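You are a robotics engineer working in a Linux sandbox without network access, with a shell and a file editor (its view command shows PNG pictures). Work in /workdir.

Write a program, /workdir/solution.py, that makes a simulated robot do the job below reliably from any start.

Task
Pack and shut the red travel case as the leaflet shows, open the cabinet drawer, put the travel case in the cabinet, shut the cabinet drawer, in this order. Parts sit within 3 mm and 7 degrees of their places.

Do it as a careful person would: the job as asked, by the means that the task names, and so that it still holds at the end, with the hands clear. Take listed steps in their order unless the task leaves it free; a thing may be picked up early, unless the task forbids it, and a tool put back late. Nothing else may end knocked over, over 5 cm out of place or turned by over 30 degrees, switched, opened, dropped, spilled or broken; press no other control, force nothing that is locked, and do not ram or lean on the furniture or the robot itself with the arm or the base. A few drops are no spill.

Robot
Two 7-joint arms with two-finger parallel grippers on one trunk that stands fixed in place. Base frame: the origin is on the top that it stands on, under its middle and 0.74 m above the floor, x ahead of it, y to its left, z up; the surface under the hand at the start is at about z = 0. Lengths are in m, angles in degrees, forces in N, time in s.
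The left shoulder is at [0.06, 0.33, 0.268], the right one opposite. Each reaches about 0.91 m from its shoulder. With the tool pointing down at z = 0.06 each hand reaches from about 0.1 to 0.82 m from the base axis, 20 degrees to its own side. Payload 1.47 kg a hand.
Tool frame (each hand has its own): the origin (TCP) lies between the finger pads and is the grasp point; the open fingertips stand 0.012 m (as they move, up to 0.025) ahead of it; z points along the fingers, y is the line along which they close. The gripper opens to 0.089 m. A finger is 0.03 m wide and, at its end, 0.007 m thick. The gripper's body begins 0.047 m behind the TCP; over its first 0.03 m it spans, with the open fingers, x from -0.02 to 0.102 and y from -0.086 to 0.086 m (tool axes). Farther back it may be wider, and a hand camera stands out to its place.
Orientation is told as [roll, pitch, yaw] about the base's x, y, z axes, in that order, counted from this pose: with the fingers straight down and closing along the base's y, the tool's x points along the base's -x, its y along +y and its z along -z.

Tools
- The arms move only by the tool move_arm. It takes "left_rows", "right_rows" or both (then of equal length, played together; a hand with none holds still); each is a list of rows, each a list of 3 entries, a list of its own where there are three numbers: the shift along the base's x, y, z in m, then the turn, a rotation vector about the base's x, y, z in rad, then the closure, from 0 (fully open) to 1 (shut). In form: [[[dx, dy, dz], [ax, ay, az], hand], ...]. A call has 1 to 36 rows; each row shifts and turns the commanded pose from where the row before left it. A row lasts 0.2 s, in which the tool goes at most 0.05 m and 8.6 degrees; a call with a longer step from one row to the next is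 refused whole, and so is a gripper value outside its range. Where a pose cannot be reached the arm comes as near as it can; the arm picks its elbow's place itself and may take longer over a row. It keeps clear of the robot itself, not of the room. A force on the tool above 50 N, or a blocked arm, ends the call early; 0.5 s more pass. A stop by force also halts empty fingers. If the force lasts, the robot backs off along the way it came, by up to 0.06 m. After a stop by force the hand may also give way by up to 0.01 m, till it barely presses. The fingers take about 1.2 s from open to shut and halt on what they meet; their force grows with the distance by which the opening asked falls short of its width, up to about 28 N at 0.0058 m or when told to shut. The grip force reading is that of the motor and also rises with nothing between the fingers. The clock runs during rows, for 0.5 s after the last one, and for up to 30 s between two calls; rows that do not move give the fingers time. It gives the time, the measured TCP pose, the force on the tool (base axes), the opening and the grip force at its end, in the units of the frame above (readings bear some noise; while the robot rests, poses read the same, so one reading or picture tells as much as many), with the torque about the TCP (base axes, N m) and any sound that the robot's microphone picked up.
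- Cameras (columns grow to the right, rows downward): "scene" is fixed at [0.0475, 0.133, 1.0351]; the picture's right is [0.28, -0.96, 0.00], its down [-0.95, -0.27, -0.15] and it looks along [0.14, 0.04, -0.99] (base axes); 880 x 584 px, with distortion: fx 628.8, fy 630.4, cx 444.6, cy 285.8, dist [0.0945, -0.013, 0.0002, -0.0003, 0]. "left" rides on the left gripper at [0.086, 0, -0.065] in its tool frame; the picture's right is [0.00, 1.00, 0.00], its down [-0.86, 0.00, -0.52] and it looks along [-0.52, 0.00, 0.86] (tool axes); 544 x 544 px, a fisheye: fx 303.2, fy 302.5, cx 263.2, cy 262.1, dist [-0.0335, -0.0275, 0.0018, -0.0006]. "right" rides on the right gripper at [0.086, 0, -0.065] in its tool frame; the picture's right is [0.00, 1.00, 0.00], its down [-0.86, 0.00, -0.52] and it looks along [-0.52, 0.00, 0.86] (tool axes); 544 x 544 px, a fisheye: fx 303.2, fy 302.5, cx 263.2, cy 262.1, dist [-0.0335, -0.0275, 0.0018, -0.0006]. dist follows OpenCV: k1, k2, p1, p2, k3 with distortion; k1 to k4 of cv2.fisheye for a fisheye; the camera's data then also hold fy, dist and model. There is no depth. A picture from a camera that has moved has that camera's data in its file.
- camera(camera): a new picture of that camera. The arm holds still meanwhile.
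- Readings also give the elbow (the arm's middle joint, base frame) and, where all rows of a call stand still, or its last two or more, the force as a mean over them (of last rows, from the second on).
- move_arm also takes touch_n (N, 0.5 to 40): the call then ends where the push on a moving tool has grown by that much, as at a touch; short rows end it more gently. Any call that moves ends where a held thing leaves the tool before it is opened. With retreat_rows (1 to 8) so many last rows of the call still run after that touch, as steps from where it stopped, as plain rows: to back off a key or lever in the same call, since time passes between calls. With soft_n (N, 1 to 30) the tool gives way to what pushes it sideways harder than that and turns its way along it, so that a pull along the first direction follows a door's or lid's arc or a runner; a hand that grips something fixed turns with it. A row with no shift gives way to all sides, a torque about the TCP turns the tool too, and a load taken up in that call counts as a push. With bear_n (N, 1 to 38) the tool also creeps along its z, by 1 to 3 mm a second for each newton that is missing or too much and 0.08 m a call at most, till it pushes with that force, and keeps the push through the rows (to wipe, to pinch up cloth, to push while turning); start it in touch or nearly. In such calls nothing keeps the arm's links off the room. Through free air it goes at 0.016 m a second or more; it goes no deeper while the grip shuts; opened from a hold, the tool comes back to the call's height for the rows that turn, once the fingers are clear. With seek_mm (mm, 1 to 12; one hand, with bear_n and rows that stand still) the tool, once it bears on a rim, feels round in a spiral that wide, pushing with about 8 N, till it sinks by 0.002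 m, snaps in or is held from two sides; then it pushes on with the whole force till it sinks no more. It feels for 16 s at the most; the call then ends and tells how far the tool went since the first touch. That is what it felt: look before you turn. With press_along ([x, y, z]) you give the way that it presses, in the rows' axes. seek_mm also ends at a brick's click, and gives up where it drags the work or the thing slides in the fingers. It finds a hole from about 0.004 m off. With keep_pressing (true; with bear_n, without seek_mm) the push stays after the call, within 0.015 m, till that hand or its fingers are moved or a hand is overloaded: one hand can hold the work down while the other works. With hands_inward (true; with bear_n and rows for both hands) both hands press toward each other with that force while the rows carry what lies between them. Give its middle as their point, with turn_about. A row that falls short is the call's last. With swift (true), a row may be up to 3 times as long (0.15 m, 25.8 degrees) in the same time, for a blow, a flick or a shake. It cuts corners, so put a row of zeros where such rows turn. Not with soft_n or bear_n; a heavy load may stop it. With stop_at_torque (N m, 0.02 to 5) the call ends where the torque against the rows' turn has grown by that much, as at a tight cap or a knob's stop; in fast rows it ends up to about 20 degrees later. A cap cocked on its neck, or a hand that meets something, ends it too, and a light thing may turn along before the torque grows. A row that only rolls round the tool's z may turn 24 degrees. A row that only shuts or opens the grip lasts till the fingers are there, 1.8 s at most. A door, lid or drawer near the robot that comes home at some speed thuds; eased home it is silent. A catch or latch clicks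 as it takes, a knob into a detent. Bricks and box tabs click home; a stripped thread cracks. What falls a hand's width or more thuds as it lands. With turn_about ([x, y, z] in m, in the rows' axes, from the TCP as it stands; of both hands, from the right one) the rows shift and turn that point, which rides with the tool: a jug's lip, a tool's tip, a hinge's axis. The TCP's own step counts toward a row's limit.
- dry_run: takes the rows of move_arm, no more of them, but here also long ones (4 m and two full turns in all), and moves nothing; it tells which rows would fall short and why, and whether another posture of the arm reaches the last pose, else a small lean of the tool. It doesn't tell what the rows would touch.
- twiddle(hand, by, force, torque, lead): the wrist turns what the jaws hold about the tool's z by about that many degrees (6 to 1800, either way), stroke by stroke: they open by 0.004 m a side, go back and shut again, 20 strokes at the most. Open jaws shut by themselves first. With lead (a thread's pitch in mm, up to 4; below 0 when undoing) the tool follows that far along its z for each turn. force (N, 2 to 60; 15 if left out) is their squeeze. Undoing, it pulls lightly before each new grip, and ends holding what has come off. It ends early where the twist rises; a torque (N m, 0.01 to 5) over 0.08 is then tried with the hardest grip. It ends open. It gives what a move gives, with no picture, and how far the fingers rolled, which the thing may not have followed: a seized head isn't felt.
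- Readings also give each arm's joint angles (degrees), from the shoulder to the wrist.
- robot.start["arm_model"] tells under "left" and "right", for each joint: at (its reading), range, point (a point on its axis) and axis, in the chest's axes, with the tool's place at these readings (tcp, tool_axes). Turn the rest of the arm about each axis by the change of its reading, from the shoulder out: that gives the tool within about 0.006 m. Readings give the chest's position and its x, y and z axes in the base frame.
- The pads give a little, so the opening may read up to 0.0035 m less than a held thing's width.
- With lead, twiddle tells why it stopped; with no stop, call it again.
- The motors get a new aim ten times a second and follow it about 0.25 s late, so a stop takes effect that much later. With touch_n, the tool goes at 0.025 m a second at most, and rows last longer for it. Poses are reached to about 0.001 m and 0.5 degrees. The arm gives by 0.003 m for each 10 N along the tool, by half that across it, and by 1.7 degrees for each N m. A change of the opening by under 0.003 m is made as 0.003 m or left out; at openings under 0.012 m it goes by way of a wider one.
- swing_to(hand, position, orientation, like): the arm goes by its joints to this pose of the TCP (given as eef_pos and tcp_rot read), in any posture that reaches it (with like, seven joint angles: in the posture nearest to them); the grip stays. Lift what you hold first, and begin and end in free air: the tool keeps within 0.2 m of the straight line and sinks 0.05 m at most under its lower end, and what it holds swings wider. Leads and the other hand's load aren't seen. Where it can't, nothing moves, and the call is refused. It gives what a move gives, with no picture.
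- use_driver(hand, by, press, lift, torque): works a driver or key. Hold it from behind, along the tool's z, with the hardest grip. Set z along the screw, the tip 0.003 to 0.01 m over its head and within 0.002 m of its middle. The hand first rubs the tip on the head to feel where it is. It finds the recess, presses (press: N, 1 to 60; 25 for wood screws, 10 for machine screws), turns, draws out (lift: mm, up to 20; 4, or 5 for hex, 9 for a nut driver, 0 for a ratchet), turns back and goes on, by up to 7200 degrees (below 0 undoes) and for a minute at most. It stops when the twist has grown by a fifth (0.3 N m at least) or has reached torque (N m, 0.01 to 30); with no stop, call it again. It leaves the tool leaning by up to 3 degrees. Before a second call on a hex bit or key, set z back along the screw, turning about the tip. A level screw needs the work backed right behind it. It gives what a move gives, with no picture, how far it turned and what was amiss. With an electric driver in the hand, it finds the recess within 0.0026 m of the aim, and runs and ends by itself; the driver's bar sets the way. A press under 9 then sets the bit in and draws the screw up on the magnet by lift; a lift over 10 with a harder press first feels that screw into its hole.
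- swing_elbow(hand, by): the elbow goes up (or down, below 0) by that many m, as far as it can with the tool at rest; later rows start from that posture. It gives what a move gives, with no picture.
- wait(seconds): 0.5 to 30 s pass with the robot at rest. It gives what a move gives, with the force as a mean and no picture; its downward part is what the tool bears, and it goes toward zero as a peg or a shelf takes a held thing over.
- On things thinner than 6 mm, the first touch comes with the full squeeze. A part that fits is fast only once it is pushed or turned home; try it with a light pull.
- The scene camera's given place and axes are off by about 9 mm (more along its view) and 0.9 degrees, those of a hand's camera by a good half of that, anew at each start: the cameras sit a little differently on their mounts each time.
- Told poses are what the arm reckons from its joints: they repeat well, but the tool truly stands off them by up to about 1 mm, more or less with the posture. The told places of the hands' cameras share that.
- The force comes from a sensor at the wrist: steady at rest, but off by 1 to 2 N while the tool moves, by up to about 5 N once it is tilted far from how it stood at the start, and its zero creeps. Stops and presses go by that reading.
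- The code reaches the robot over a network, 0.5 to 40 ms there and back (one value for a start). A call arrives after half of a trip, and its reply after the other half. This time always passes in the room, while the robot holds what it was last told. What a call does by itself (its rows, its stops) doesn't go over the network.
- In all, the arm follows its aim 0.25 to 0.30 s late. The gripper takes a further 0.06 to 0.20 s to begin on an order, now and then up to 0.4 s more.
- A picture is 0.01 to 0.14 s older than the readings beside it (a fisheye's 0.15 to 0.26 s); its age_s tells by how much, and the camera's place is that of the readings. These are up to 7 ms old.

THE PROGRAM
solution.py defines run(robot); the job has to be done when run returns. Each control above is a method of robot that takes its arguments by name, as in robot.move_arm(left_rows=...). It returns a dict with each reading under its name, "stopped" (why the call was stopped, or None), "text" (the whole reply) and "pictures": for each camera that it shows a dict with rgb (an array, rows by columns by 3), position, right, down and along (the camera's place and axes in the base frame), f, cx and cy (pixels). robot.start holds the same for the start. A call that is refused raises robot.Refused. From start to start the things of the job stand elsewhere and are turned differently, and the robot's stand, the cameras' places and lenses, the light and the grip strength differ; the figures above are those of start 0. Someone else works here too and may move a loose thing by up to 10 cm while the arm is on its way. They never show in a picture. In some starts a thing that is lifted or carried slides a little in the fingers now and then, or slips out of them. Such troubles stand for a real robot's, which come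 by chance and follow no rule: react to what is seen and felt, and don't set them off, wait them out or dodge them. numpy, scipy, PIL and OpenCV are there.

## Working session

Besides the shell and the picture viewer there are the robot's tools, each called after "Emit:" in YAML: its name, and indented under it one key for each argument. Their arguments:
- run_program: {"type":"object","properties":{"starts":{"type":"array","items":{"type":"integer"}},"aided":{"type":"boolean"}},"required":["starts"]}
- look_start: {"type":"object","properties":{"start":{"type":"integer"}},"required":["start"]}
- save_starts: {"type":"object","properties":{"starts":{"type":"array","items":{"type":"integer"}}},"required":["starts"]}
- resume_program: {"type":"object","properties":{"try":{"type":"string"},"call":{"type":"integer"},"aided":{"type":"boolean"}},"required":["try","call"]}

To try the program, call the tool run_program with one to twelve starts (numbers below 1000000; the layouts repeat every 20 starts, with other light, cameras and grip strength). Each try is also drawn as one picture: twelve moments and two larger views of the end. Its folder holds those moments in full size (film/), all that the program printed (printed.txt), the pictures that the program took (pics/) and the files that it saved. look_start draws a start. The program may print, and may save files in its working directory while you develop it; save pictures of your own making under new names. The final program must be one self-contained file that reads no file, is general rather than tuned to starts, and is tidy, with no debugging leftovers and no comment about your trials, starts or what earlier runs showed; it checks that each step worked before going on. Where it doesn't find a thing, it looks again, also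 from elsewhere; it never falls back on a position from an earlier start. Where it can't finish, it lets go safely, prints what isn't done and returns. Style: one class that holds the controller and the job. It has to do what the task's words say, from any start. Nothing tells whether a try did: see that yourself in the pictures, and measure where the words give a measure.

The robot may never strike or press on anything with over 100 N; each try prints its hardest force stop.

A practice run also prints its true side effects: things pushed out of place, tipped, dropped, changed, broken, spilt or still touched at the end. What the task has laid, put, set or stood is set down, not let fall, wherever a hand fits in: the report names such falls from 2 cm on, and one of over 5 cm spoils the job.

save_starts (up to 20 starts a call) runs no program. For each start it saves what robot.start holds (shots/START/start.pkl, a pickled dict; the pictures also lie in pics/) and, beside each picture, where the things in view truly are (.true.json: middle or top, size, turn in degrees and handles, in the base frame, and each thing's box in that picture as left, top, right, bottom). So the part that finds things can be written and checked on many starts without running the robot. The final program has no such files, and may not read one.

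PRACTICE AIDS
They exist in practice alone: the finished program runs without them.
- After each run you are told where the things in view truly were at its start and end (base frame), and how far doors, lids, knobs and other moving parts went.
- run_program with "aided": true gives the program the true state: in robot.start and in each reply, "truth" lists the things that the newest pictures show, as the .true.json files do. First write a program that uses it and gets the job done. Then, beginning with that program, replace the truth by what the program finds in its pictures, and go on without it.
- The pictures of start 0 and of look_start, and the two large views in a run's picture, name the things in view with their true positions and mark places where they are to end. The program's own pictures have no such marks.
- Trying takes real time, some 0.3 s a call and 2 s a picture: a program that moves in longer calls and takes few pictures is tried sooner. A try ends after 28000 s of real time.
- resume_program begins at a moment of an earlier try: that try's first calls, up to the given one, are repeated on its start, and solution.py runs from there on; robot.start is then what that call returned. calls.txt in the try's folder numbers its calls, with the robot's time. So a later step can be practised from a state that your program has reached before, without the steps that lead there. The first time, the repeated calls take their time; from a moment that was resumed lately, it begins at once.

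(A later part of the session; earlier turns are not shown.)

```bash
cd /workdir && sed -n 1,430p dev/e_job.py
```

```text
class Job:
    """The controller of the two arms and the steps of the job."""

    def __init__(self, robot):
        self.robot = robot
        self.readings = robot.start
        self.aim = {hand: self.pose(hand) for hand in SIDE}
        self.opening = {hand: self.gap(hand) for hand in SIDE}
        self.mount = {hand: np.zeros(6) for hand in SIDE}
        self.load = {hand: [] for hand in SIDE}  # points of what a hand holds, in its tool frame
        self.level = 0.  # the table's height as the right arm tells it
        self.things = {}  # the places of all that stands on the table
        self.home = None  # where the rest belongs, once it is moved aside
        self.laid = set()  # the tools that have left the rest

    # ------------------------------------------------------------------------------ controller

    def pose(self, hand):
        return np.r_[1000 * np.array(self.readings[hand + '_eef_pos']), self.readings[hand + '_tcp_rot'][::-1]]

    def gap(self, hand):
        return 1000 * self.readings[hand + '_finger_gap']

    def rows(self, hand, poses, pace, turn_pace):
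        rows, last = [], self.aim[hand]
        closure = float(np.clip(1 - self.opening[hand] / FULL_GAP, 0, 1))
        for pose in poses:
            shift, turn = pose[:3] - last[:3], Rotation.from_matrix(axes(pose) @ axes(last).T).as_rotvec()
            count = int(max(np.linalg.norm(shift) / pace, np.degrees(np.linalg.norm(turn)) / turn_pace)) + 1
            rows += [[(shift / count / 1000).tolist(), (turn / count).tolist(), closure]] * count
            last = pose
        return rows

    def move(self, hand, poses, pace=45., touch=None):
        """Go through poses at so many mm a row. With touch, stop at that force and tell whether it came."""
        poses = np.atleast_2d(poses)
        rows = self.rows(hand, poses, pace, min(pace, 8.3))
        self.aim[hand] = poses[-1]
        for first in range(0, len(rows), 36):
            limits = {'touch_n': touch} if touch else {}
            reply = self.readings = self.robot.move_arm(**{hand + '_rows': rows[first:first + 36]}, **limits)
            if reply['stopped'] or 'short by' in reply['text']:
                self.aim[hand] = self.pose(hand)
                if touch and 'as much as was asked' in str(reply['stopped']):
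                    return True
                raise Setback(f"the {hand} arm stopped: {reply['stopped'] or 'out of reach'}")
        return False

    def trim(self, hand):
        """Take out what the tool still stands off its aim."""
        goal, self.aim[hand] = self.aim[hand], self.pose(hand)
        self.move(hand, goal)

    def fingers(self, hand, gap):
        if gap != self.opening[hand]:
            self.opening[hand] = gap
            self.move(hand, self.aim[hand])
        return self.gap(hand)

    def reaches(self, hand, poses):
        poses = poses[np.unique(np.linspace(0, len(poses) - 1, 36).round().astype(int))]
        return 'short' not in self.robot.dry_run(**{hand + '_rows': self.rows(hand, poses, np.inf, np.inf)})['text']

    def travel(self, hand, goal, then=(), pace=45.):
        """Go to a pose over the top of things, if that and the poses to follow are in reach."""
        ways = []
        for way, cost in routes(hand, self.aim[hand], goal):
            lack = np.maximum(10 - room(hand, way, self.things, self.load[hand]), 0)
            if lack.max() < 22:
                ways.append((cost + lack.max() + lack.mean(), way))
        for _, way in sorted(ways, key=lambda entry: entry[0])[:5]:
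            if self.reaches(hand, np.array([*way, goal, *then])):
                self.move(hand, [*way, goal], pace)
                if abs(self.readings[hand + '_joint angles'][2]) > 30:
                    self.readings = self.robot.swing_elbow(hand=hand, by=.3)
                return True
        return False

    def approach(self, hand, plans, but=(), cost=0., pace=45.):
        """Of several plans (option, step, pose), go to the start of the best one and give its index."""
        plans = np.array(plans, ndmin=3)
        turn = np.array([abs(winding(hand, plan[0]) - winding(hand, self.aim[hand])).max() for plan in plans])
        margins = room(hand, plans, self.obstacles(*but)).min(1)
        for index in np.argsort(cost + turn / 30 - np.minimum(margins, 15))[:6]:
            if margins[index] > -12 and self.travel(hand, plans[index, 0], plans[index, 1:], pace):
                return index
        raise Setback(f'the {hand} arm finds no way there')

    def obstacles(self, *but):
        return {name: place for name, place in self.things.items() if name not in but}

    def park(self, hand):
        if np.linalg.norm(self.aim[hand][:3] - PARK[hand][:3]) > 20:
            self.approach(hand, PARK[hand])

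    def touch_down(self, hand, pose):
        """Feel for a surface that the tool should meet at this pose; give the height at the touch."""
        if self.move(hand, raised(pose, 4), 5, touch=2) or not self.move(hand, raised(pose, -5), 1, touch=1.5):
            raise Setback('a surface is not where it seems')
        return self.pose(hand)[2]

    def grasp(self, hand, pose, gap, width):
        """Come down on a thing with the fingers at that gap, and close them on its width."""
        self.fingers(hand, gap)
        if self.move(hand, pose, 5, touch=3):
            raise Setback('the fingers met something on the way down')
        if not max(width - 4, .8) < self.fingers(hand, 0) < width + 2.5:
            self.release(hand, gap)
            raise Setback('the grip missed')

    def release(self, hand, gap, rise=40):
        self.load[hand] = []
        self.fingers(hand, gap)
        self.move(hand, raised(self.aim[hand], np.array([12, rise])), 12)

    def take_along(self, hand, name):
        """Count a thing to the hand that has grasped it, no longer to the table."""
        points = footprint(name, self.things[name])
        self.load[hand] = (points - self.aim[hand][:3]) @ axes(self.aim[hand])
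        return self.things.pop(name)

    def let_go(self):
        """Set down what is held where it is, and lift the hands off."""
        for hand in SIDE:
            self.aim[hand] = self.pose(hand)
            if len(self.load[hand]):
                self.move(hand, raised(self.aim[hand], 27 - self.aim[hand][2]), 4, touch=3)
            if self.aim[hand][2] < 110 or len(self.load[hand]):
                self.release(hand, self.gap(hand) + 8 if self.opening[hand] == 0 else self.opening[hand], 60)

    # --------------------------------------------------------------------------------- looking

    def picture(self, hand):
        self.readings = self.robot.wait(seconds=.6)
        picture = self.robot.camera(camera=hand)['pictures'][hand]
        return make_view(picture, self.pose(hand), self.gap(hand), self.mount[hand])

    def look(self, hand, point, span):
        """A view from straight above a point, with little turning of the hand."""
        turn, pitch = grid(range(-180, 180, 20), (18, 6, 30))
        poses = by(at([*point[:2], self.aim[hand][3]], 0, 0, point[2] + span, turn, pitch), CAMERA)
        self.approach(hand, poses[:, None], cost=abs(pitch - 18) / 4)
        return self.picture(hand)

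    def locate(self, hand, name, span=160, base=0.):
        """Look closely at a thing, following it if it has been moved. Gives the last view."""
        for far in (0, 1, 0, 1, 0):
            known = self.things[name]
            view = self.look(hand, [*known[:2], base + 10], span + 150 * far)
            place = self.recognise(view, name, known, 60 + 100 * far, base)
            if place is not None:
                self.things[name] = place
                if not far and np.linalg.norm(place[:2] - known[:2]) < 30:
                    return view
        raise Setback(f'the {name} is not to be seen')

    def recognise(self, view, name, near, reach, base=0.):
        """The place of a thing if a view shows it within a reach of a place, else None."""
        place, score = match([view], name, near, reach, 60, base)
        if score < .3:
            return None
        if name in EDGES:
            place, _ = fit(view, name, place, not view['mount'].any()) or (None, None)
        return place

    def follow_case(self, view):
        """Update the open case's place from a view, or from a new one. Gives the view that showed it."""
        place = self.recognise(view, 'case', self.things['case'], 25)
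        if place is None:
            return self.locate('right', 'case')
        self.things['case'] = place
        return view

    def survey(self):
        """Find the things from high above, from more places as long as one is missing."""
        views = [make_view(self.robot.start['pictures'][hand], self.aim[hand], self.gap(hand), self.mount[hand])
                 for hand in SIDE] if self.readings is self.robot.start else []
        for hand in SIDE:
            self.move(hand, raised(self.aim[hand], max(330 - self.aim[hand][2], 0)))
        for count, (hand, x, y) in enumerate(LOOKOUTS):
            if count > 1:
                self.park(OTHER[hand])
            azimuth = bearing(hand, np.array([x, y]))
            self.readings = self.robot.swing_to(hand=hand, position=[x / 1000, y / 1000, .33], orientation=[0, 15, 180],
                                                like=[-SIDE[hand] * azimuth, -30, 0, 110, 0, 80, -SIDE[hand] * azimuth])
            self.aim[hand] = self.pose(hand)
            views.append(self.picture(hand))
            if count > 0:
                found = {name: match(views, name, np.array([400., 0, -90]), (600, 350), spread)
                         for name, spread in (('case', 180), ('rest', 180), ('cabinet', 80), ('leaflet', 60))}
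                self.things = {name: place for name, (place, score) in found.items() if score > .25}
                if len(self.things) == len(found):
                    self.things['drawer'] = self.things['cabinet']
                    return
        raise Setback('not seen: ' + ', '.join(name for name in found if name not in self.things))

    def calibrate(self, hand):
        """Find how the hand's camera truly sits, from views of the open case from all sides."""
        self.park(OTHER[hand])
        self.mount[hand][:] = 0
        self.locate(hand, 'case', 190)
        views, traces = [], []
        for twist, span, pitch, aside in ((260, 170, 18, 55), (260, 170, 18, -55), (180, 240, 18, 0),
                                          (100, 170, 18, 55), (100, 170, 18, -55), (150, 150, 0, 0)):
            point = np.r_[self.things['case'][:2], 10]
            turn, lean = grid((0, 20, -20, 45, -45), (0, 12, -12, 25, -25))
            poses = by(sighting(point, span, bearing(hand, point) - twist + turn, pitch + lean), [0, aside, 0])
            self.approach(hand, poses[:, None], cost=abs(turn) / 8 + abs(lean) / 4)
            views.append(self.picture(hand))
            found = fit(views[-1], 'case', match(views[-1:], 'case', self.things['case'], 20, 5)[0], 1)
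            if not found:
                raise Setback('the case does not show clearly')
            traces.append(found[1])
        place, mount, misfit = solve(views, traces, self.things['case'], self.mount[hand], 1, .5)
        if misfit > .45:
            raise Setback('the views of the case disagree')
        self.things['case'], self.mount[hand][:] = place, mount

    # ----------------------------------------------------------------------------- making room

    def plan_table(self):
        """Places for the case and the rest at which the hands have room, moving both little."""
        fixed, case, rest = self.obstacles('case', 'rest'), self.things['case'], self.things['rest']
        cases = np.vstack([case, spots(range(-140, -39, 10))])
        case_worth = np.minimum(packing_room(cases, fixed), 22) - 100 * (abs(wrap(cases[:, 2] + 90)) > 51)
        case_worth += np.clip(np.max([lid_room(hand, cases, fixed) for hand in SIDE], 0), 0, 15) / 3
        case_worth[0] += 4
        rests = np.vstack([rest, rest + grid(range(-100, 241, 20), range(-300, 161, 20), range(-60, 61, 20)).T])
        rests = rests[(picking_room(rests, fixed) > 0) | (np.arange(len(rests)) == 0)]
        slides = sweep(rest, rests)
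        dragging = np.max([room('right', rest_grip(slides, end, flip), fixed).min(1)
                           for end, flip in product((1, -1), (0, 180))], 0)
        dragging = np.minimum(dragging, clearance(footprint('rest', slides[:, 1:]), fixed).min((1, 2)) + 5)
        dragging[0] = np.inf
        rest_worth = np.minimum(np.minimum(picking_room(rests, fixed), dragging), 22)
        rest_worth -= np.linalg.norm((rests - rest) * [1, 1, 3], axis=1) / 50
        rest_worth[0] += 8
        cases, case_worth = cases[case_worth > 0], case_worth[case_worth > 0]
        keep = np.argsort(-rest_worth)[:300]
        rests, rest_worth = rests[keep], rest_worth[keep]
        if not len(cases):
            raise Setback('there is no room to work at the case')
        apart = np.array([distance(footprint('case', cases), 'rest', place).min(-1) for place in rests])
        worth = rest_worth[:, None] + case_worth + np.minimum(apart - 30, 0)
        r, c = np.unravel_index(worth.argmax(), worth.shape)
        return cases[c], rests[r]

    def arrange(self):
        """Bring the case and the rest to where the two hands can work on them."""
        self.park('left')
        self.locate('right', 'rest', 230)
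        case, rest = self.plan_table()
        if np.linalg.norm(rest - self.things['rest']) > 1:
            swept = footprint('rest', sweep(self.things['rest'], rest)).reshape(-1, 3)
            if distance(swept, 'case', self.things['case']).min() < 15:
                asides = np.vstack([case, spots(case[2:])])
                free = np.min([distance(swept, 'case', asides[:, None]).min(-1) - 10,
                               room('right', hinge_grip(asides, 0, 0), self.obstacles('case')),
                               clearance(footprint('case', asides), self.obstacles('case')).min(-1)], 0)
                self.move_case(asides[np.argmax(np.minimum(free, 15) - np.linalg.norm(asides - case, axis=1) / 50)])
            self.drag_rest(rest)
        self.move_case(case)

    def move_case(self, goal):
        """Carry the open case by its hinge, beside the tools if it holds any."""
        for _ in range(3):
            self.locate('right', 'case')
            off = self.things['case'] - goal
            if np.linalg.norm(off[:2]) < 8 and abs(wrap(off[2])) < 5:
                return
            x, flip = grid((38,) if self.laid else (0, 38, -48), (0, 180))
            here, there = hinge_grip(self.things['case'], x, flip), hinge_grip(goal, x, flip)
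            plans = np.stack([raised(here, 25), here], 1)
            ending = np.minimum(room('right', there, self.obstacles('case')), 15)
            index = self.approach('right', plans, ['case'], abs(x) / 10 - ending)
            self.grasp('right', here[index], 26, 7)
            self.carry('right', 'case', goal, there[index], 15)
            self.release('right', 22)
        raise Setback('the case does not stay where it is put')

    def carry(self, hand, name, goal, pose, height):
        """Lift the grasped case, take it to a place and lower it till it stands."""
        width = self.gap(hand)
        self.take_along(hand, name)
        try:
            self.move(hand, raised(self.aim[hand], 12), 5)
            self.approach(hand, raised(pose, height), [name, 'drawer', 'cabinet'], pace=25)
            if abs(self.gap(hand) - width) > 3:
                raise Setback('the case has slipped')
            self.move(hand, raised(pose, -2), 3, touch=3)
        finally:
            self.things[name] = goal + np.r_[self.aim[hand][:2] - pose[:2], self.aim[hand][3] - pose[3]]

    def drag_rest(self, goal):
        """Slide the rest over the table by the end of its rails."""
        for _ in range(3):
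            self.locate('right', 'rest', 230)
            start = self.things['rest']
            if np.linalg.norm(start - goal) < 8:
                return
            plans = [rest_grip(sweep(start, goal), end, flip) for end, flip in product((1, -1), (0, 180))]
            plan = plans[self.approach('right', [[raised(plan[0], 30), *plan] for plan in plans], ['rest'])]
            self.grasp('right', plan[0], 62, 41)
            self.home = start if self.home is None else self.home
            self.things['rest'] = goal
            self.move('right', plan, 5, touch=12)
            self.release('right', 55)
        raise Setback('the rest does not stay where it is put')

    # --------------------------------------------------------------------------------- packing

    def feel_level(self):
        """Touch the floor of the case, to know heights as the right arm tells them."""
        self.fingers('right', 0)
        pose = at(self.things['case'], 35, -29, BASE_FLOOR + fingertip(0))
        self.approach('right', [raised(pose, 20), pose], ['case'])
        self.level = self.touch_down('right', pose) - pose[2]
        self.release('right', 30)

    def pack(self, tool):
        """Bring a tool from the rest under its loop."""
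        self.park('left')
        if tool.name not in self.laid:
            self.pick(tool)
            self.lay(tool)
        self.push_home(tool)

    def pick(self, tool):
        grip_x, grip_z = tool.grip
        for _ in range(3):
            berth = shifted(self.things['rest'], 0, tool.berth)
            self.approach('right', at(berth, grip_x, 0, 90))
            self.fingers('right', tool.width + 14)
            view = self.picture('right')
            place, score = match([view], tool.name, berth, (8, 8), 10, RAIL_TOP)
            if score > .35:
                break
            self.locate('right', 'rest', 230)
        else:
            raise Setback(f'the {tool.name} is not to be seen')
        pose = at(place, 28, 0, RAIL_TOP + fingertip(tool.width + 14))
        self.move('right', raised(pose, 12), 15)
        pose = at(place, grip_x, 0, self.touch_down('right', pose) + .3 + grip_z)
        self.move('right', [raised(self.aim['right'], 1), pose], 8)
        self.grasp('right', pose, tool.width + 14, tool.width)
        self.load['right'] = [[x, 0, 25 + grip_z] for x in (grip_x + tool.length / 2, grip_x - tool.length / 2)]
        self.move('right', raised(pose, 20), 6)

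    def tip_in_hand(self, view, tool):
        """The underside of the held tool's tip, in the tool frame."""
        pose, (grip_x, grip_z) = self.pose('right'), tool.grip
        depth = fingertip(tool.width) + grip_z
        held = np.r_[pose[:2], pose[3]]
        place, score = match([on_red(view)], tool.name, shifted(held, -grip_x), (8, 2), 0, pose[2] - depth)
        if score < .25 or self.gap('right') < max(tool.width - 4, .8):
            raise Setback(f'the {tool.name} is not in the hand as it should be')
        x, y = local(held, shifted(place, -tool.length / 2))
        return np.array([-x, y, depth])

    def lay(self, tool):
        """Slide the tip of the held tool into its loop and let it lie on the case's floor."""
        self.approach('right', at(self.things['case'], 46, -28.8, 64), pace=35)
        view = self.picture('right')
        tip = self.tip_in_hand(view, tool)
        if self.follow_case(view) is not view:
            self.approach('right', at(self.things['case'], 46, -28.8, 64), pace=35)
        floor = tool.floor + self.level
        depth, first, last, skew = tool.feed

        def tip_at(inside, z, pitch, yaw=0):
            return by(at(self.things['case'], LOOP_MOUTH - inside, tool.lane, z, yaw, pitch), tip)

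        self.move('right', tip_at(-3, floor + 4, first), 10)
        self.trim('right')
        self.move('right', tip_at(-3, floor - 1, first), 1, touch=1.5)
        if self.move('right', [tip_at(min(depth, 14), floor - .5, first, skew * .7),
                               tip_at(depth, floor - .3, last, skew)], 2, touch=5):
            self.move('right', raised(self.aim['right'], .5))
        self.laid.add(tool.name)
        self.release('right', max(12, tool.width + 3.5))

    def lie_of(self, view, tool):
        """The place of a tool in or near its lane, in the case's frame."""
        case = self.things['case']
        loop = at(case, *grid((-27.5, -16), (tool.lane - 9, tool.lane + 9), (tool.floor, tool.floor + tool.height + 2)))
        place, score = match([on_red(without(view, loop[:, :3]))], tool.name, shifted(case, 0, tool.lane), (34, 5), 10, tool.floor)
        if score < .2:
            raise Setback(f'the {tool.name} is not in its lane')
        return np.r_[local(case, place), wrap(place[2] - case[2])]

    def push_home(self, tool):
        """Push a laid tool through its loop till it is seen to be in its place."""
        for _ in range(5):
            view = self.follow_case(self.look('right', at(self.things['case'], -5, tool.lane, 10)[:3], 150))
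            lie = self.lie_of(view, tool)
            if abs(lie[0] - LOOP_X) < 1.9 and abs(lie[1] - tool.lane) < 2 and abs(lie[2]) < 4.5:
                return
            self.push(tool, lie)
        raise Setback(f'the {tool.name} does not go into its place')

    def push(self, tool, lie):
        """While the left hand holds the case, push a tool's rear end with the back of a finger,
        steering it onto the middle of its lane. A rear end close to the wall is started with the
        other finger outside the wall."""
        case = self.things['case']
        heel_x, heel_y, _ = shifted(lie, tool.heel[0])
        gap, goal = (0, LOOP_X + .5 + tool.heel[0]) if heel_x < 50.5 else (24, 42)
        start = heel_x + np.clip((52 if gap == 0 else 59) - heel_x, 1.5, 5)
        steer = np.clip(tool.lane - heel_y, -7, 7)
        y = np.sign(tool.lane) * np.clip(abs(tool.lane) - 4, 21 + abs(steer) / 2, 36 - abs(steer) / 2)
        z = tool.floor + tool.heel[1] + self.level + fingertip(gap)
        plans = np.array([at(case, np.array([start, start, (heel_x + 2 * goal) / 3, goal]) + FINGER + gap / 2,
                             y + steer * np.array([-.5, -.5, .5, .5]), z + np.array([15, 0, 0, 0]), yaw)
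                          for yaw in (-90, 90)])
        plan = plans[self.approach('right', plans, ['case'])]
        self.fingers('right', gap)
        self.fingers('left', 58)
        self.approach('left', holder(case, 42), ['case'])
        if not self.move('left', holder(case, 27), 1.5, touch=3):
            raise Setback('the left hand missed the case')
        self.move('left', raised(self.aim['left'], -2.5))
        if self.move('right', plan[1], 2, touch=2):
            plan[2:, 2] = self.aim['right'][2] + .4
        self.move('right', plan[2:], 3, touch=12)
        back = at(self.aim['right'][[0, 1, 3]], 0, 0, self.aim['right'][2])
        back[:2] += 2 * unit(plan[1, :2] - plan[3, :2])
        self.move('right', [back, raised(back, 25)], 12)
        self.move('left', holder(case, 50), 10)
        self.park('left')
```

```bash
cd /workdir && sed -n 430,700p dev/e_job.py; cat dev/mk.sh dev/rs.py dev/lg.sh dev/shim.py
```

```text
        self.park('left')

    # --------------------------------------------------------------------------------- the lid

    def shut_case(self):
        """Swing the lid over and press it home, till the case is seen and felt to be shut."""
        hand = 'right'
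        for _ in range(4):
            if self.sight_case(hand) == 'case':
                hand = self.make_room_for_lid()
                self.raise_lid(hand)
            elif self.press_lid(hand):
                return
            self.lower_lid(hand)
        raise Setback('the lid does not shut')

    def sight_case(self, hand):
        """Look at the case, and keep it under the name of the state that it is seen in."""
        self.park(OTHER[hand])
        state = 'case' if 'case' in self.things else 'shut case'
        hinge = shifted(self.things[state], 0, HALF * (state == 'shut case'))
        for span, reach in ((220, 60), (340, 170)):
            view = self.look(hand, at(hinge, 0, -15, 10)[:3], span)
            for name, place in (('case', hinge), ('shut case', shifted(hinge, 0, -HALF))):
                place = self.recognise(view, name, place, reach)
                if place is not None:
                    self.things = {**self.obstacles('case', 'shut case'), name: place}
                    return name
        raise Setback('the case is not to be seen')

    def make_room_for_lid(self):
        """Move the case if no hand has room to swing its lid. Gives the hand that is to do it."""
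        others, case = self.obstacles('case'), self.things['case']
        cases = np.vstack([case, spots(range(-180, 180, 15))])
        margins = np.array([lid_room(hand, cases, others) for hand in SIDE])
        if margins[:, 0].max() > 4:
            return list(SIDE)[margins[:, 0].argmax()]
        free = np.min([margins.max(0), clearance(footprint('case', cases), others).min(-1) - 10,
                       np.max([room('right', hinge_grip(cases, 38, flip), others) for flip in (0, 180)], 0)], 0)
        effort = np.linalg.norm(cases[:, :2] - case[:2], axis=1) + abs(wrap(cases[:, 2] - case[2]))
        best = np.argmax(np.minimum(free, 20) - effort / 30)
        self.move_case(cases[best])
        return list(SIDE)[margins[:, best].argmax()]

    def raise_lid(self, hand):
        """Pinch the lid's end wall and swing it up till it stands."""
        self.park(OTHER[hand])
        self.locate(hand, 'case')
        case = self.things['case']
        arcs = [np.array([lid_grip(case, lifted, side) for lifted in range(0, 103, 6)]) for side in (1, -1)]
        arc = arcs[self.approach(hand, [[raised(arc[0], 40), *arc] for arc in arcs], ['case'])]
        self.grasp(hand, arc[0], 13, 2.5)
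        self.move(hand, arc[1:], 5, touch=10)
        self.fingers(hand, 13)
        back = by(self.aim[hand], [0, 0, 40])
        self.move(hand, [back, raised(back, 30)], 15)
        self.things = {**self.obstacles('case'), 'shut case': shifted(case, 0, -HALF)}

    def lower_lid(self, hand):
        """With a finger on either side of the standing lid's edge, tip it over and ease it down."""
        hinge = shifted(self.things['shut case'], 0, HALF)
        starts = [astride(hinge, 78, flip)[0] for flip in (0, 180)]
        flip = 180 * self.approach(hand, [[raised(start, 35), start] for start in starts], ['shut case'])
        self.fingers(hand, 55)
        if self.move(hand, astride(hinge, 78, flip)[0], 5, touch=3):
            raise Setback('the fingers met the lid on the way down')
        for ajar in (78, 66, 54, 44, 36, 30, 25, 21):
            pose, self.opening[hand] = astride(hinge, ajar, flip)
            self.move(hand, pose, 4)
        aside = raised(self.aim[hand], 0)
        aside[:2] = shifted(np.r_[aside[:2], hinge[2]], 0, -5)[:2]
        self.move(hand, [aside, raised(aside, 50)], 4)

    def press_lid(self, hand, base=0.):
        """Press on the lid near its clasp, and tell whether it lies as low as a shut lid does."""
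        self.fingers(hand, 0)
        poses = at(self.things['shut case'], 0, -8, base + SHUT_HEIGHT + fingertip(0), np.arange(0, 360, 90))
        pose = poses[self.approach(hand, np.stack([raised(poses, 60), poses], 1), ['shut case', 'drawer'])]
        shut = not self.move(hand, raised(pose, 4), 5, touch=3) and self.move(hand, raised(pose, -5), 1.5, touch=3)
        if shut:
            self.move(hand, raised(self.aim[hand], -3), 1.5)
        self.move(hand, raised(pose, 60), 15)
        return shut

    # ----------------------------------------------------------------------------- the cabinet

    def out(self):
        return -local(self.things['cabinet'], self.things['drawer'])[1]

    def read_drawer(self, hand):
        """Look where the cabinet stands and how far its drawer is out."""
        self.park(OTHER[hand])
        for span, reach in ((290, 30), (350, 120), (250, 120)):
            view = self.look(hand, at(self.things['cabinet'], 0, -85, 44)[:3], span)
            cabinet = self.recognise(view, 'cabinet', self.things['cabinet'], reach)
            if cabinet is not None:
                knob, score = match([view], 'knob', shifted(cabinet, 0, KNOB_Y - DRAWER_TRAVEL / 2), (2, 74), 0)
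                if score > .3:
                    out = np.clip(KNOB_Y - local(cabinet, knob)[1], 0, DRAWER_TRAVEL)
                    self.things.update(cabinet=cabinet, drawer=shifted(cabinet, 0, -out))
                    return
        raise Setback('the drawer is not to be seen')

    def clear_drawers_way(self):
        """Have the shut case lie clear of the drawer, where a hand that reaches into it can take it."""
        self.read_drawer('left')
        cabinet = self.things['cabinet']
        out = drawer_limit(cabinet)
        others = {**self.obstacles('shut case'), 'drawer': shifted(cabinet, 0, -out)}
        places = np.vstack([self.things['shut case'], spots(range(-90, 90, 30))])
        reaching = [np.minimum(body_room(hand, places, 0, others),
                               body_room(hand, berth_in_drawer(cabinet, out), DRAWER_FLOOR, {})) for hand in SIDE]
        free = np.minimum(np.max(reaching, 0), clearance(footprint('shut case', places), others).min(-1) - 15)
        if free[0] < 8:
            now = self.obstacles('shut case')
            carrying = np.array([body_room(hand, places, 0, now) for hand in SIDE])
            carrying = np.minimum(carrying, carrying[:, :1])
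            best = np.argmax(np.minimum(np.minimum(free, carrying.max(0)), 20)
                             - np.linalg.norm(places[:, :2] - places[0, :2], axis=1) / 40)
            hand = list(SIDE)[carrying[:, best].argmax()]
            self.put(hand, places[best], 0, 15)
            self.locate(hand, 'shut case', 200)

    def slide_drawer(self, opening):
        """Pull the drawer out as far as it comes, or push it home; with a new grip where room ends."""
        hand = 'left'
        for _ in range(5):
            self.read_drawer(hand)
            goal = drawer_limit(self.things['cabinet']) if opening else 0
            if abs(self.out() - goal) < 2.5:
                return
            hand = self.stroke(goal)
        raise Setback('the drawer does not go all the way')

    def stroke(self, goal):
        """Slide the drawer toward a goal with one grip, and give the hand that did it."""
        cabinet = self.things['cabinet']
        for hand, poses, gap, width, out in drawer_strokes(cabinet, self.out(), goal, self.obstacles('drawer'))[:8]:
            self.park(OTHER[hand])
            if self.travel(hand, by(poses[0], [0, 0, 45]), poses):
                self.grasp(hand, poses[0], gap, width)
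                beyond = unit(poses[-1] - poses[0]) * 4 * (out in (0, DRAWER_TRAVEL))
                self.things['drawer'] = shifted(cabinet, 0, -out)
                self.move(hand, poses[-1] + beyond, 5, touch=7)
                self.fingers(hand, gap)
                self.move(hand, by(self.aim[hand], [0, 0, 45]), 15)
                return hand
        raise Setback('no hand reaches the drawer')

    def put(self, hand, goal, base, height):
        """Take the shut case across its width, and set it down at a place from that height."""
        self.park(OTHER[hand])
        self.locate(hand, 'shut case', 200)
        flip, turn, pitch = grid((0, 180), (0, 180), BODY_PITCHES)
        here, there = body_grip(self.things['shut case'], 0, flip, pitch), body_grip(goal, base, flip + turn, pitch)
        ending = np.minimum(room(hand, there, {} if base else self.obstacles('shut case')), 25)
        swing = np.array([abs(winding(hand, a) - winding(hand, b))[0] for a, b in zip(here, there)])
        index = self.approach(hand, np.stack([raised(here, 35), here], 1), ['shut case'], pitch / 10 + swing / 30 - ending)
        self.grasp(hand, here[index], 75, 56)
        self.carry(hand, 'shut case', goal + [0, 0, turn[index]], there[index], height)
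        self.release(hand, 63, height + 20)

    def stow_case(self):
        """Set the shut case down in the open drawer."""
        berth = berth_in_drawer(self.things['cabinet'], self.out())
        margins = {hand: min(body_room(hand, self.things['shut case'], 0, self.obstacles('shut case')),
                             body_room(hand, berth, DRAWER_FLOOR, {})) for hand in SIDE}
        hand = max(margins, key=margins.get)
        self.read_drawer(hand)
        self.put(hand, berth_in_drawer(self.things['cabinet'], self.out()), DRAWER_FLOOR, 66)
        self.locate(hand, 'shut case', 220, DRAWER_FLOOR)
        del self.things['shut case']

    # --------------------------------------------------------------------------------- the job

    def tidy_up(self):
        """Slide the rest back to where it stood, and take the hands away."""
        self.park('left')
        if self.home is not None:
            self.drag_rest(self.home)
        self.park('right')

    def steps(self):
        return [('find the things', self.survey),
                ("calibrate the right hand's camera", partial(self.calibrate, 'right')),
                ('make room to work', self.arrange),
                ('feel the height of the case', self.feel_level),
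                ("calibrate the left hand's camera", partial(self.calibrate, 'left')),
                *[(f'pack the {tool.name}', partial(self.pack, tool)) for tool in TOOLS],
                ('shut the case', self.shut_case),
                ("clear the drawer's way", self.clear_drawers_way),
                ('open the drawer', partial(self.slide_drawer, True)),
                ('put the case in the drawer', self.stow_case),
                ('shut the drawer', partial(self.slide_drawer, False)),
                ('tidy up', self.tidy_up)]

    def run(self):
        steps = self.steps()
        for index, (name, step) in enumerate(steps):
            for _ in range(4):
                try:
                    step()
                    break
                except (Setback, self.robot.Refused) as setback:
                    print(f'{name}: {setback}')
                    with suppress(Setback, self.robot.Refused):
                        self.let_go()
            else:
                print('Not done: ' + ', '.join(name for name, _ in steps[index:]))
                return
        print('Done.')


def run(robot):
    Job(robot).run()
#!/bin/sh
# mk.sh final | mk.sh [STOP] [extra.py]
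cd /workdir; cat dev/a_head.py dev/b_geo.py dev/c_vis.py dev/d_plan.py dev/e_job.py > dev/main.py
if [ "$1" = final ]; then cp dev/main.py solution.py; else (cat dev/main.py dev/shim.py; echo "STOP = ${1:-99}; VERB = True"; [ -n "$2" ] && cat $2) > solution.py; fi
python -c "import ast;ast.parse(open('solution.py').read())"
# rs.py RUN STEP [STOP] [nth]: build solution.py to resume RUN at the start of STEP; prints try name and call
import sys,glob,os
run=glob.glob('/workdir/runs/%03d_*'%int(sys.argv[1]))[0]
st=[eval(l) for l in open(run+'/states.txt')]; st=[s for s in st if s[1]==int(sys.argv[2])][int(sys.argv[4]) if len(sys.argv)>4 else 0]
open('/tmp/res.py','w').write('RESUME = %r\n'%(st,)+(open('/workdir/dev/extra.py').read() if os.path.exists('/workdir/dev/extra.py') else ''))
os.system('/workdir/dev/mk.sh %s /tmp/res.py'%(sys.argv[3] if len(sys.argv)>3 else 99)); print(os.path.basename(run),st[0])
#!/bin/sh
# lg.sh RUN [pattern]: compact log
d=$(ls -d /workdir/runs/$(printf %03d $1)_*)
grep -E "${2:-.}" $d/log.txt | sed -e 's/stopped in row.*//' -e 's/  */ /g' -e 's/\[ /[/g' -e 's/ \]/]/g' -e 's/touch //' -e 's/right/R/; s/left/L/; s/False/-/; s/True/HIT/' | cut -c1-${3:-130}


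import pickle, time as _time, traceback
np.set_printoptions(precision=1, suppress=True, linewidth=200)
_match, _solve, _fit = match, solve, fit
def match(views, name, centre, reach, spread, base=0.):
    r = _match(views, name, centre, reach, spread, base)
    print('    match', name, r[0], 'd', np.r_[local(np.asarray(centre), r[0]), r[0][2] - centre[2]], '%.2f' % r[1])
    if 'n' in views[-1]:
        with open('marks.txt', 'a') as f: f.write(repr((views[-1]['n'], name, r[0].tolist(), float(base), float(r[1]), views[-1]['mount'].tolist())) + '\n')
    return r
def solve(views, *a):
    r = _solve(views, *a)
    if len(views) > 1: print('    solve', r[0], r[1].round(2).tolist(), '%.2f' % r[2])
    return r
def fit(view, name, place, freedom=0):
    r = _fit(view, name, place, freedom)
    print('    fit', name, r and (r[0], len(r[1][0])))
    return r
class Counting:
    def __init__(s, r): s.r = r; s.n = 0; s.start = r.start; s.Refused = r.Refused
    def __getattr__(s, k):
        def f(**a):
            s.n += 1; r = getattr(s.r, k)(**a)
            if k == 'swing_elbow': print('    elbow', a, np.int32(r[a['hand'] + '_joint angles']), r[a['hand'] + '_elbow'], r['stopped'] or '')
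            return r
        return f
RESUME = None
class Dbg(Job):
    n = first = 0
    def truth(self, reply):
        t = reply.get('truth')
        if t:
            for x in (t['things'] if isinstance(t, dict) else t): self.T[x['name']] = x
    def picture(self, hand):
        self.readings = self.robot.wait(seconds=.6)
        reply = self.robot.camera(camera=hand); self.truth(reply)
        p = reply['pictures'][hand]; Dbg.n += 1
        v = make_view(p, self.pose(hand), self.gap(hand), self.mount[hand]); v['n'] = Dbg.n
        pickle.dump(({k: x for k, x in p.items() if k != 'rgb'}, cv2.imencode('.jpg', p['rgb'], [1, 97, cv2.IMWRITE_JPEG_SAMPLING_FACTOR, cv2.IMWRITE_JPEG_SAMPLING_FACTOR_444])[1], self.pose(hand), self.gap(hand), self.mount[hand], dict(self.things), dict(self.T)), open('v%03d.pkl' % Dbg.n, 'wb'))
        print('  pic', Dbg.n, hand, self.pose(hand), 'j', np.int32(self.readings[hand + '_joint angles']), 't=%.0f' % self.readings['time'])
        return v
    def move(self, hand, poses, pace=45., touch=None):
        r = super().move(hand, poses, pace, touch)
        snd = [l for l in self.readings['text'].split('\n') if 'sound' in l or 'thud' in l or 'click' in l]
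        if touch or snd:
            c = self.things.get('case', self.things.get('shut case')); p = self.pose(hand)
            print('    touch', hand, r, p, 'off', p[:3] - np.atleast_2d(poses)[-1][:3], 'F', np.array(self.readings[hand + '_ft_force']), 'gap %.1f' % self.gap(hand), snd or '', str(self.readings['stopped'])[:60] if r and VERB else '')
        return r
    def lie_of(self, view, tool):
        T = {k: v for k, v in self.T.items()}
        t = [v for k, v in T.items() if k.endswith(tool.name)]; c = T.get('travel case')
        if t and c:
            g = lambda v: np.r_[1000 * np.array(v['centre'][:2]), v['yaw']]
            try: h = shifted(g(c), 0, 29.3); print('    true lie', np.r_[local(h, g(t[0])), wrap(g(t[0])[2] - h[2])])
            except Exception as e: print('    ', t, e)
        return super().lie_of(view, tool)
    def reaches(self, hand, poses):
        r = super().reaches(hand, poses)
        if not r: print('    dry run fails', hand, poses[0], poses[-1])
        return r
    def fingers(self, hand, gap):
        was = self.opening[hand]; r = super().fingers(hand, gap)
        if gap == 0 and was != 0: print('    closed', hand, self.pose(hand), 'gap %.1f' % r, 'grip', self.readings[hand + '_grasp_force'], 'F', np.array(self.readings[hand + '_ft_force']))
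        return r
    def run(self):
        self.T = {}; self.robot = Counting(self.robot)
        if RESUME:
            self.robot.n, self.first, state = RESUME; self.__dict__.update(pickle.loads(state))
        for name in SHOW:
            def wrapped(*a, _f=getattr(self, name), _n=name):
                r = _f(*a); print('  ' + _n, getattr(a[-1], 'name', '') if a else '', r); return r
            setattr(self, name, wrapped)
        super().run()
    def steps(self):
        def wrap_step(index, name, step):
            def f():
                state = {k: v for k, v in self.__dict__.items() if k not in ['robot', 'readings', 'T', 'first'] + SHOW}
                with open('states.txt', 'a') as o: o.write(repr((self.robot.n, index, pickle.dumps(state))) + '\n')
                print('==', index, name, 'call', self.robot.n, 't=%.0f' % self.readings['time'], 'real %.0f' % (_time.time() - T0)); step()
                if name.startswith('feel'): print('  level', self.level)
            return name, f
        return [wrap_step(i, *s) for i, s in enumerate(super().steps())][self.first:STOP]
SHOW = ['plan_table', 'tip_in_hand', 'lie_of', 'sight_case', 'make_room_for_lid', 'press_lid', 'stroke']
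def run(robot):
    global T0; T0 = _time.time()
    import sys, io
    log = open('log.txt', 'w'); out = sys.stdout
    class Tee:
        line = ''
        def write(s, t):
            log.write(t); log.flush(); s.line += t
            if s.line.endswith('\n'):
                if not s.line.startswith((' ', '==')): out.write(s.line)
                s.line = ''
        def flush(s): pass
    sys.stdout = Tee()
    try: Dbg(robot).run()
    finally: sys.stdout = out
```

```bash
cd /workdir && cat dev/t1.py dev/t6.py dev/sh.py; ls shots shots/0 runs runs/031; cat shots/13/*scene*.true.json 2>/dev/null | head -c 3000; ls shots/13
```

```text
import sys,time; sys.path.insert(0,'dev')
exec(''.join(open('dev/%s.py'%n).read() for n in ('a_head','b_geo','c_vis','d_plan','e_job')))
from vis import load,mont
from lay import truth
np.set_printoptions(precision=2,suppress=True,linewidth=200)
def TT(i):
    T={k:np.r_[v[:2]*1000,v[2]] for k,v in truth(i).items() if k!='knob'}
    return {{'cab':'cabinet','leaf':'leaflet'}.get(k,k):v for k,v in T.items()}
def V(f,mount=np.zeros(6),h='right'):
    d=load('runs/%s.pkl'%f); s=d['state']
    return make_view(d['pic'],np.r_[1000*np.array(s[h+'_eef_pos']),s[h+'_tcp_rot'][::-1]],1000*s[h+'_finger_gap'],np.array(mount,float))
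def draw(v,name,place,base=0,im=None,S=1):
    if im is None: im=cv2.resize(v['rgb']*(.6+.4*v['seen'][...,None]),None,fx=S,fy=S,interpolation=cv2.INTER_CUBIC).clip(0,255).astype(np.uint8)
    for c,z,polys,w,rim in PATTERNS[name][1]:
        for p in polys:
            q=np.vstack([np.linspace(a,b,6) for a,b in zip(p,np.roll(p,-1,0))])
            cv2.polylines(im,[np.int32(16*((project(v,at(place,q[:,0],q[:,1],base+z)[:,:3])+.5)*S-.5))],True,(0,255,0),1,cv2.LINE_AA,4)
    return im
exec(open('dev/t1.py').read())
for i in (range(20) if len(sys.argv)<2 else map(int,sys.argv[1:])):
    T=TT(i); T['drawer']=T['cabinet']; j=Job.__new__(Job); j.things=T
    t=time.time(); case,rest=j.plan_table(); T['case'],T['rest']=case,rest; cab=T['cabinet']
    o=j.obstacles('case'); lim=drawer_limit(cab)
    s='%2d case %s rest %s pack %d lid L%d R%d lim %d'%(i,np.int32(case).tolist(),np.int32(rest).tolist(),packing_room(case,o),lid_room('left',case,o),lid_room('right',case,o),lim)
    o=j.obstacles('case','drawer')
    for out,goal in ((0,lim),(lim,0)):
        s+=' |'
        for _ in range(3):
            st=drawer_strokes(cab,out,goal,o)
            if not st: s+=' STUCK'; break
            h,p,g,w,out=st[0]; s+=' %s%s%d(%d,%d)'%(h[0],'k' if w>20 else 'p',out,p[0,4],p[0,5])
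            if abs(out-goal)<1: break
    b=berth_in_drawer(cab,lim); o=j.obstacles('case','drawer','cabinet')
    print(s,'| put',[int(body_room(h,b,23.5,o)) for h in SIDE],'%.0fs'%(time.time()-t))
# sh.py RUNDIR n n n ... [S=scale] [C=cols] [crop=x0,y0,x1,y1]: pictures of a run with their matches -> v/a.png
exec(open('/workdir/dev/t1.py').read())
import pickle,glob,os
def LV(run,n):
    p,jpg,pose,gap,mount,things,T=pickle.load(open('%s/v%03d.pkl'%(run,n),'rb')); p['rgb']=cv2.imdecode(jpg,1)
    v=make_view(p,pose,gap,mount); v['things']=things; v['T']=T; v['pose']=pose; v['gap']=gap; return v
def RUN(a): return glob.glob('/workdir/runs/%03d_*'%int(a))[0]
if __name__=='__main__':
    run=RUN(sys.argv[1]); o=dict(a.split('=') for a in sys.argv[2:] if '=' in a); S=float(o.get('S',.8))
    marks=[eval(l) for l in open(run+'/marks.txt')] if os.path.exists(run+'/marks.txt') and 'raw' not in o else []
    ns=[int(a) for a in sys.argv[2:] if '=' not in a]; ims=[]
    for n in ns:
        v=LV(run,n); im=cv2.resize(v['rgb'],None,fx=S,fy=S,interpolation=cv2.INTER_CUBIC)
        for m in marks:
            if m[0]==n: draw(v,m[1],np.array(m[2]),m[3],im,S)
        if 'crop' in o: x0,y0,x1,y1=[int(S*int(k)) for k in o['crop'].split(',')]; im=im[y0:y1,x0:x1]
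        ims.append(im)
    mont(ims,int(o.get('C',min(4,len(ims)))),'/workdir/v/a.png',labels=ns)
runs:
002_start1
003_start1
004_start1
005_start1
006_start1
007_start1
008_start1
009_start9
010_start19
011_start13
012_start13
013_start13
014_start13
015_start13
016_start13
017_start13
018_start13
019_start13
020_start13
021_start13
022_start13
023_start13
024_start13
025_start13
026_start13
027_start13
028_start13
029_start13
030_start13
031_start13
032_start13

shots:
0
1
10
11
12
13
14
15
16
17
18
19
2
3
4
5
6
7
8
9

shots/0:
pics
start.pkl
pics
start.pklls: cannot access 'runs/031': No such file or directory
```

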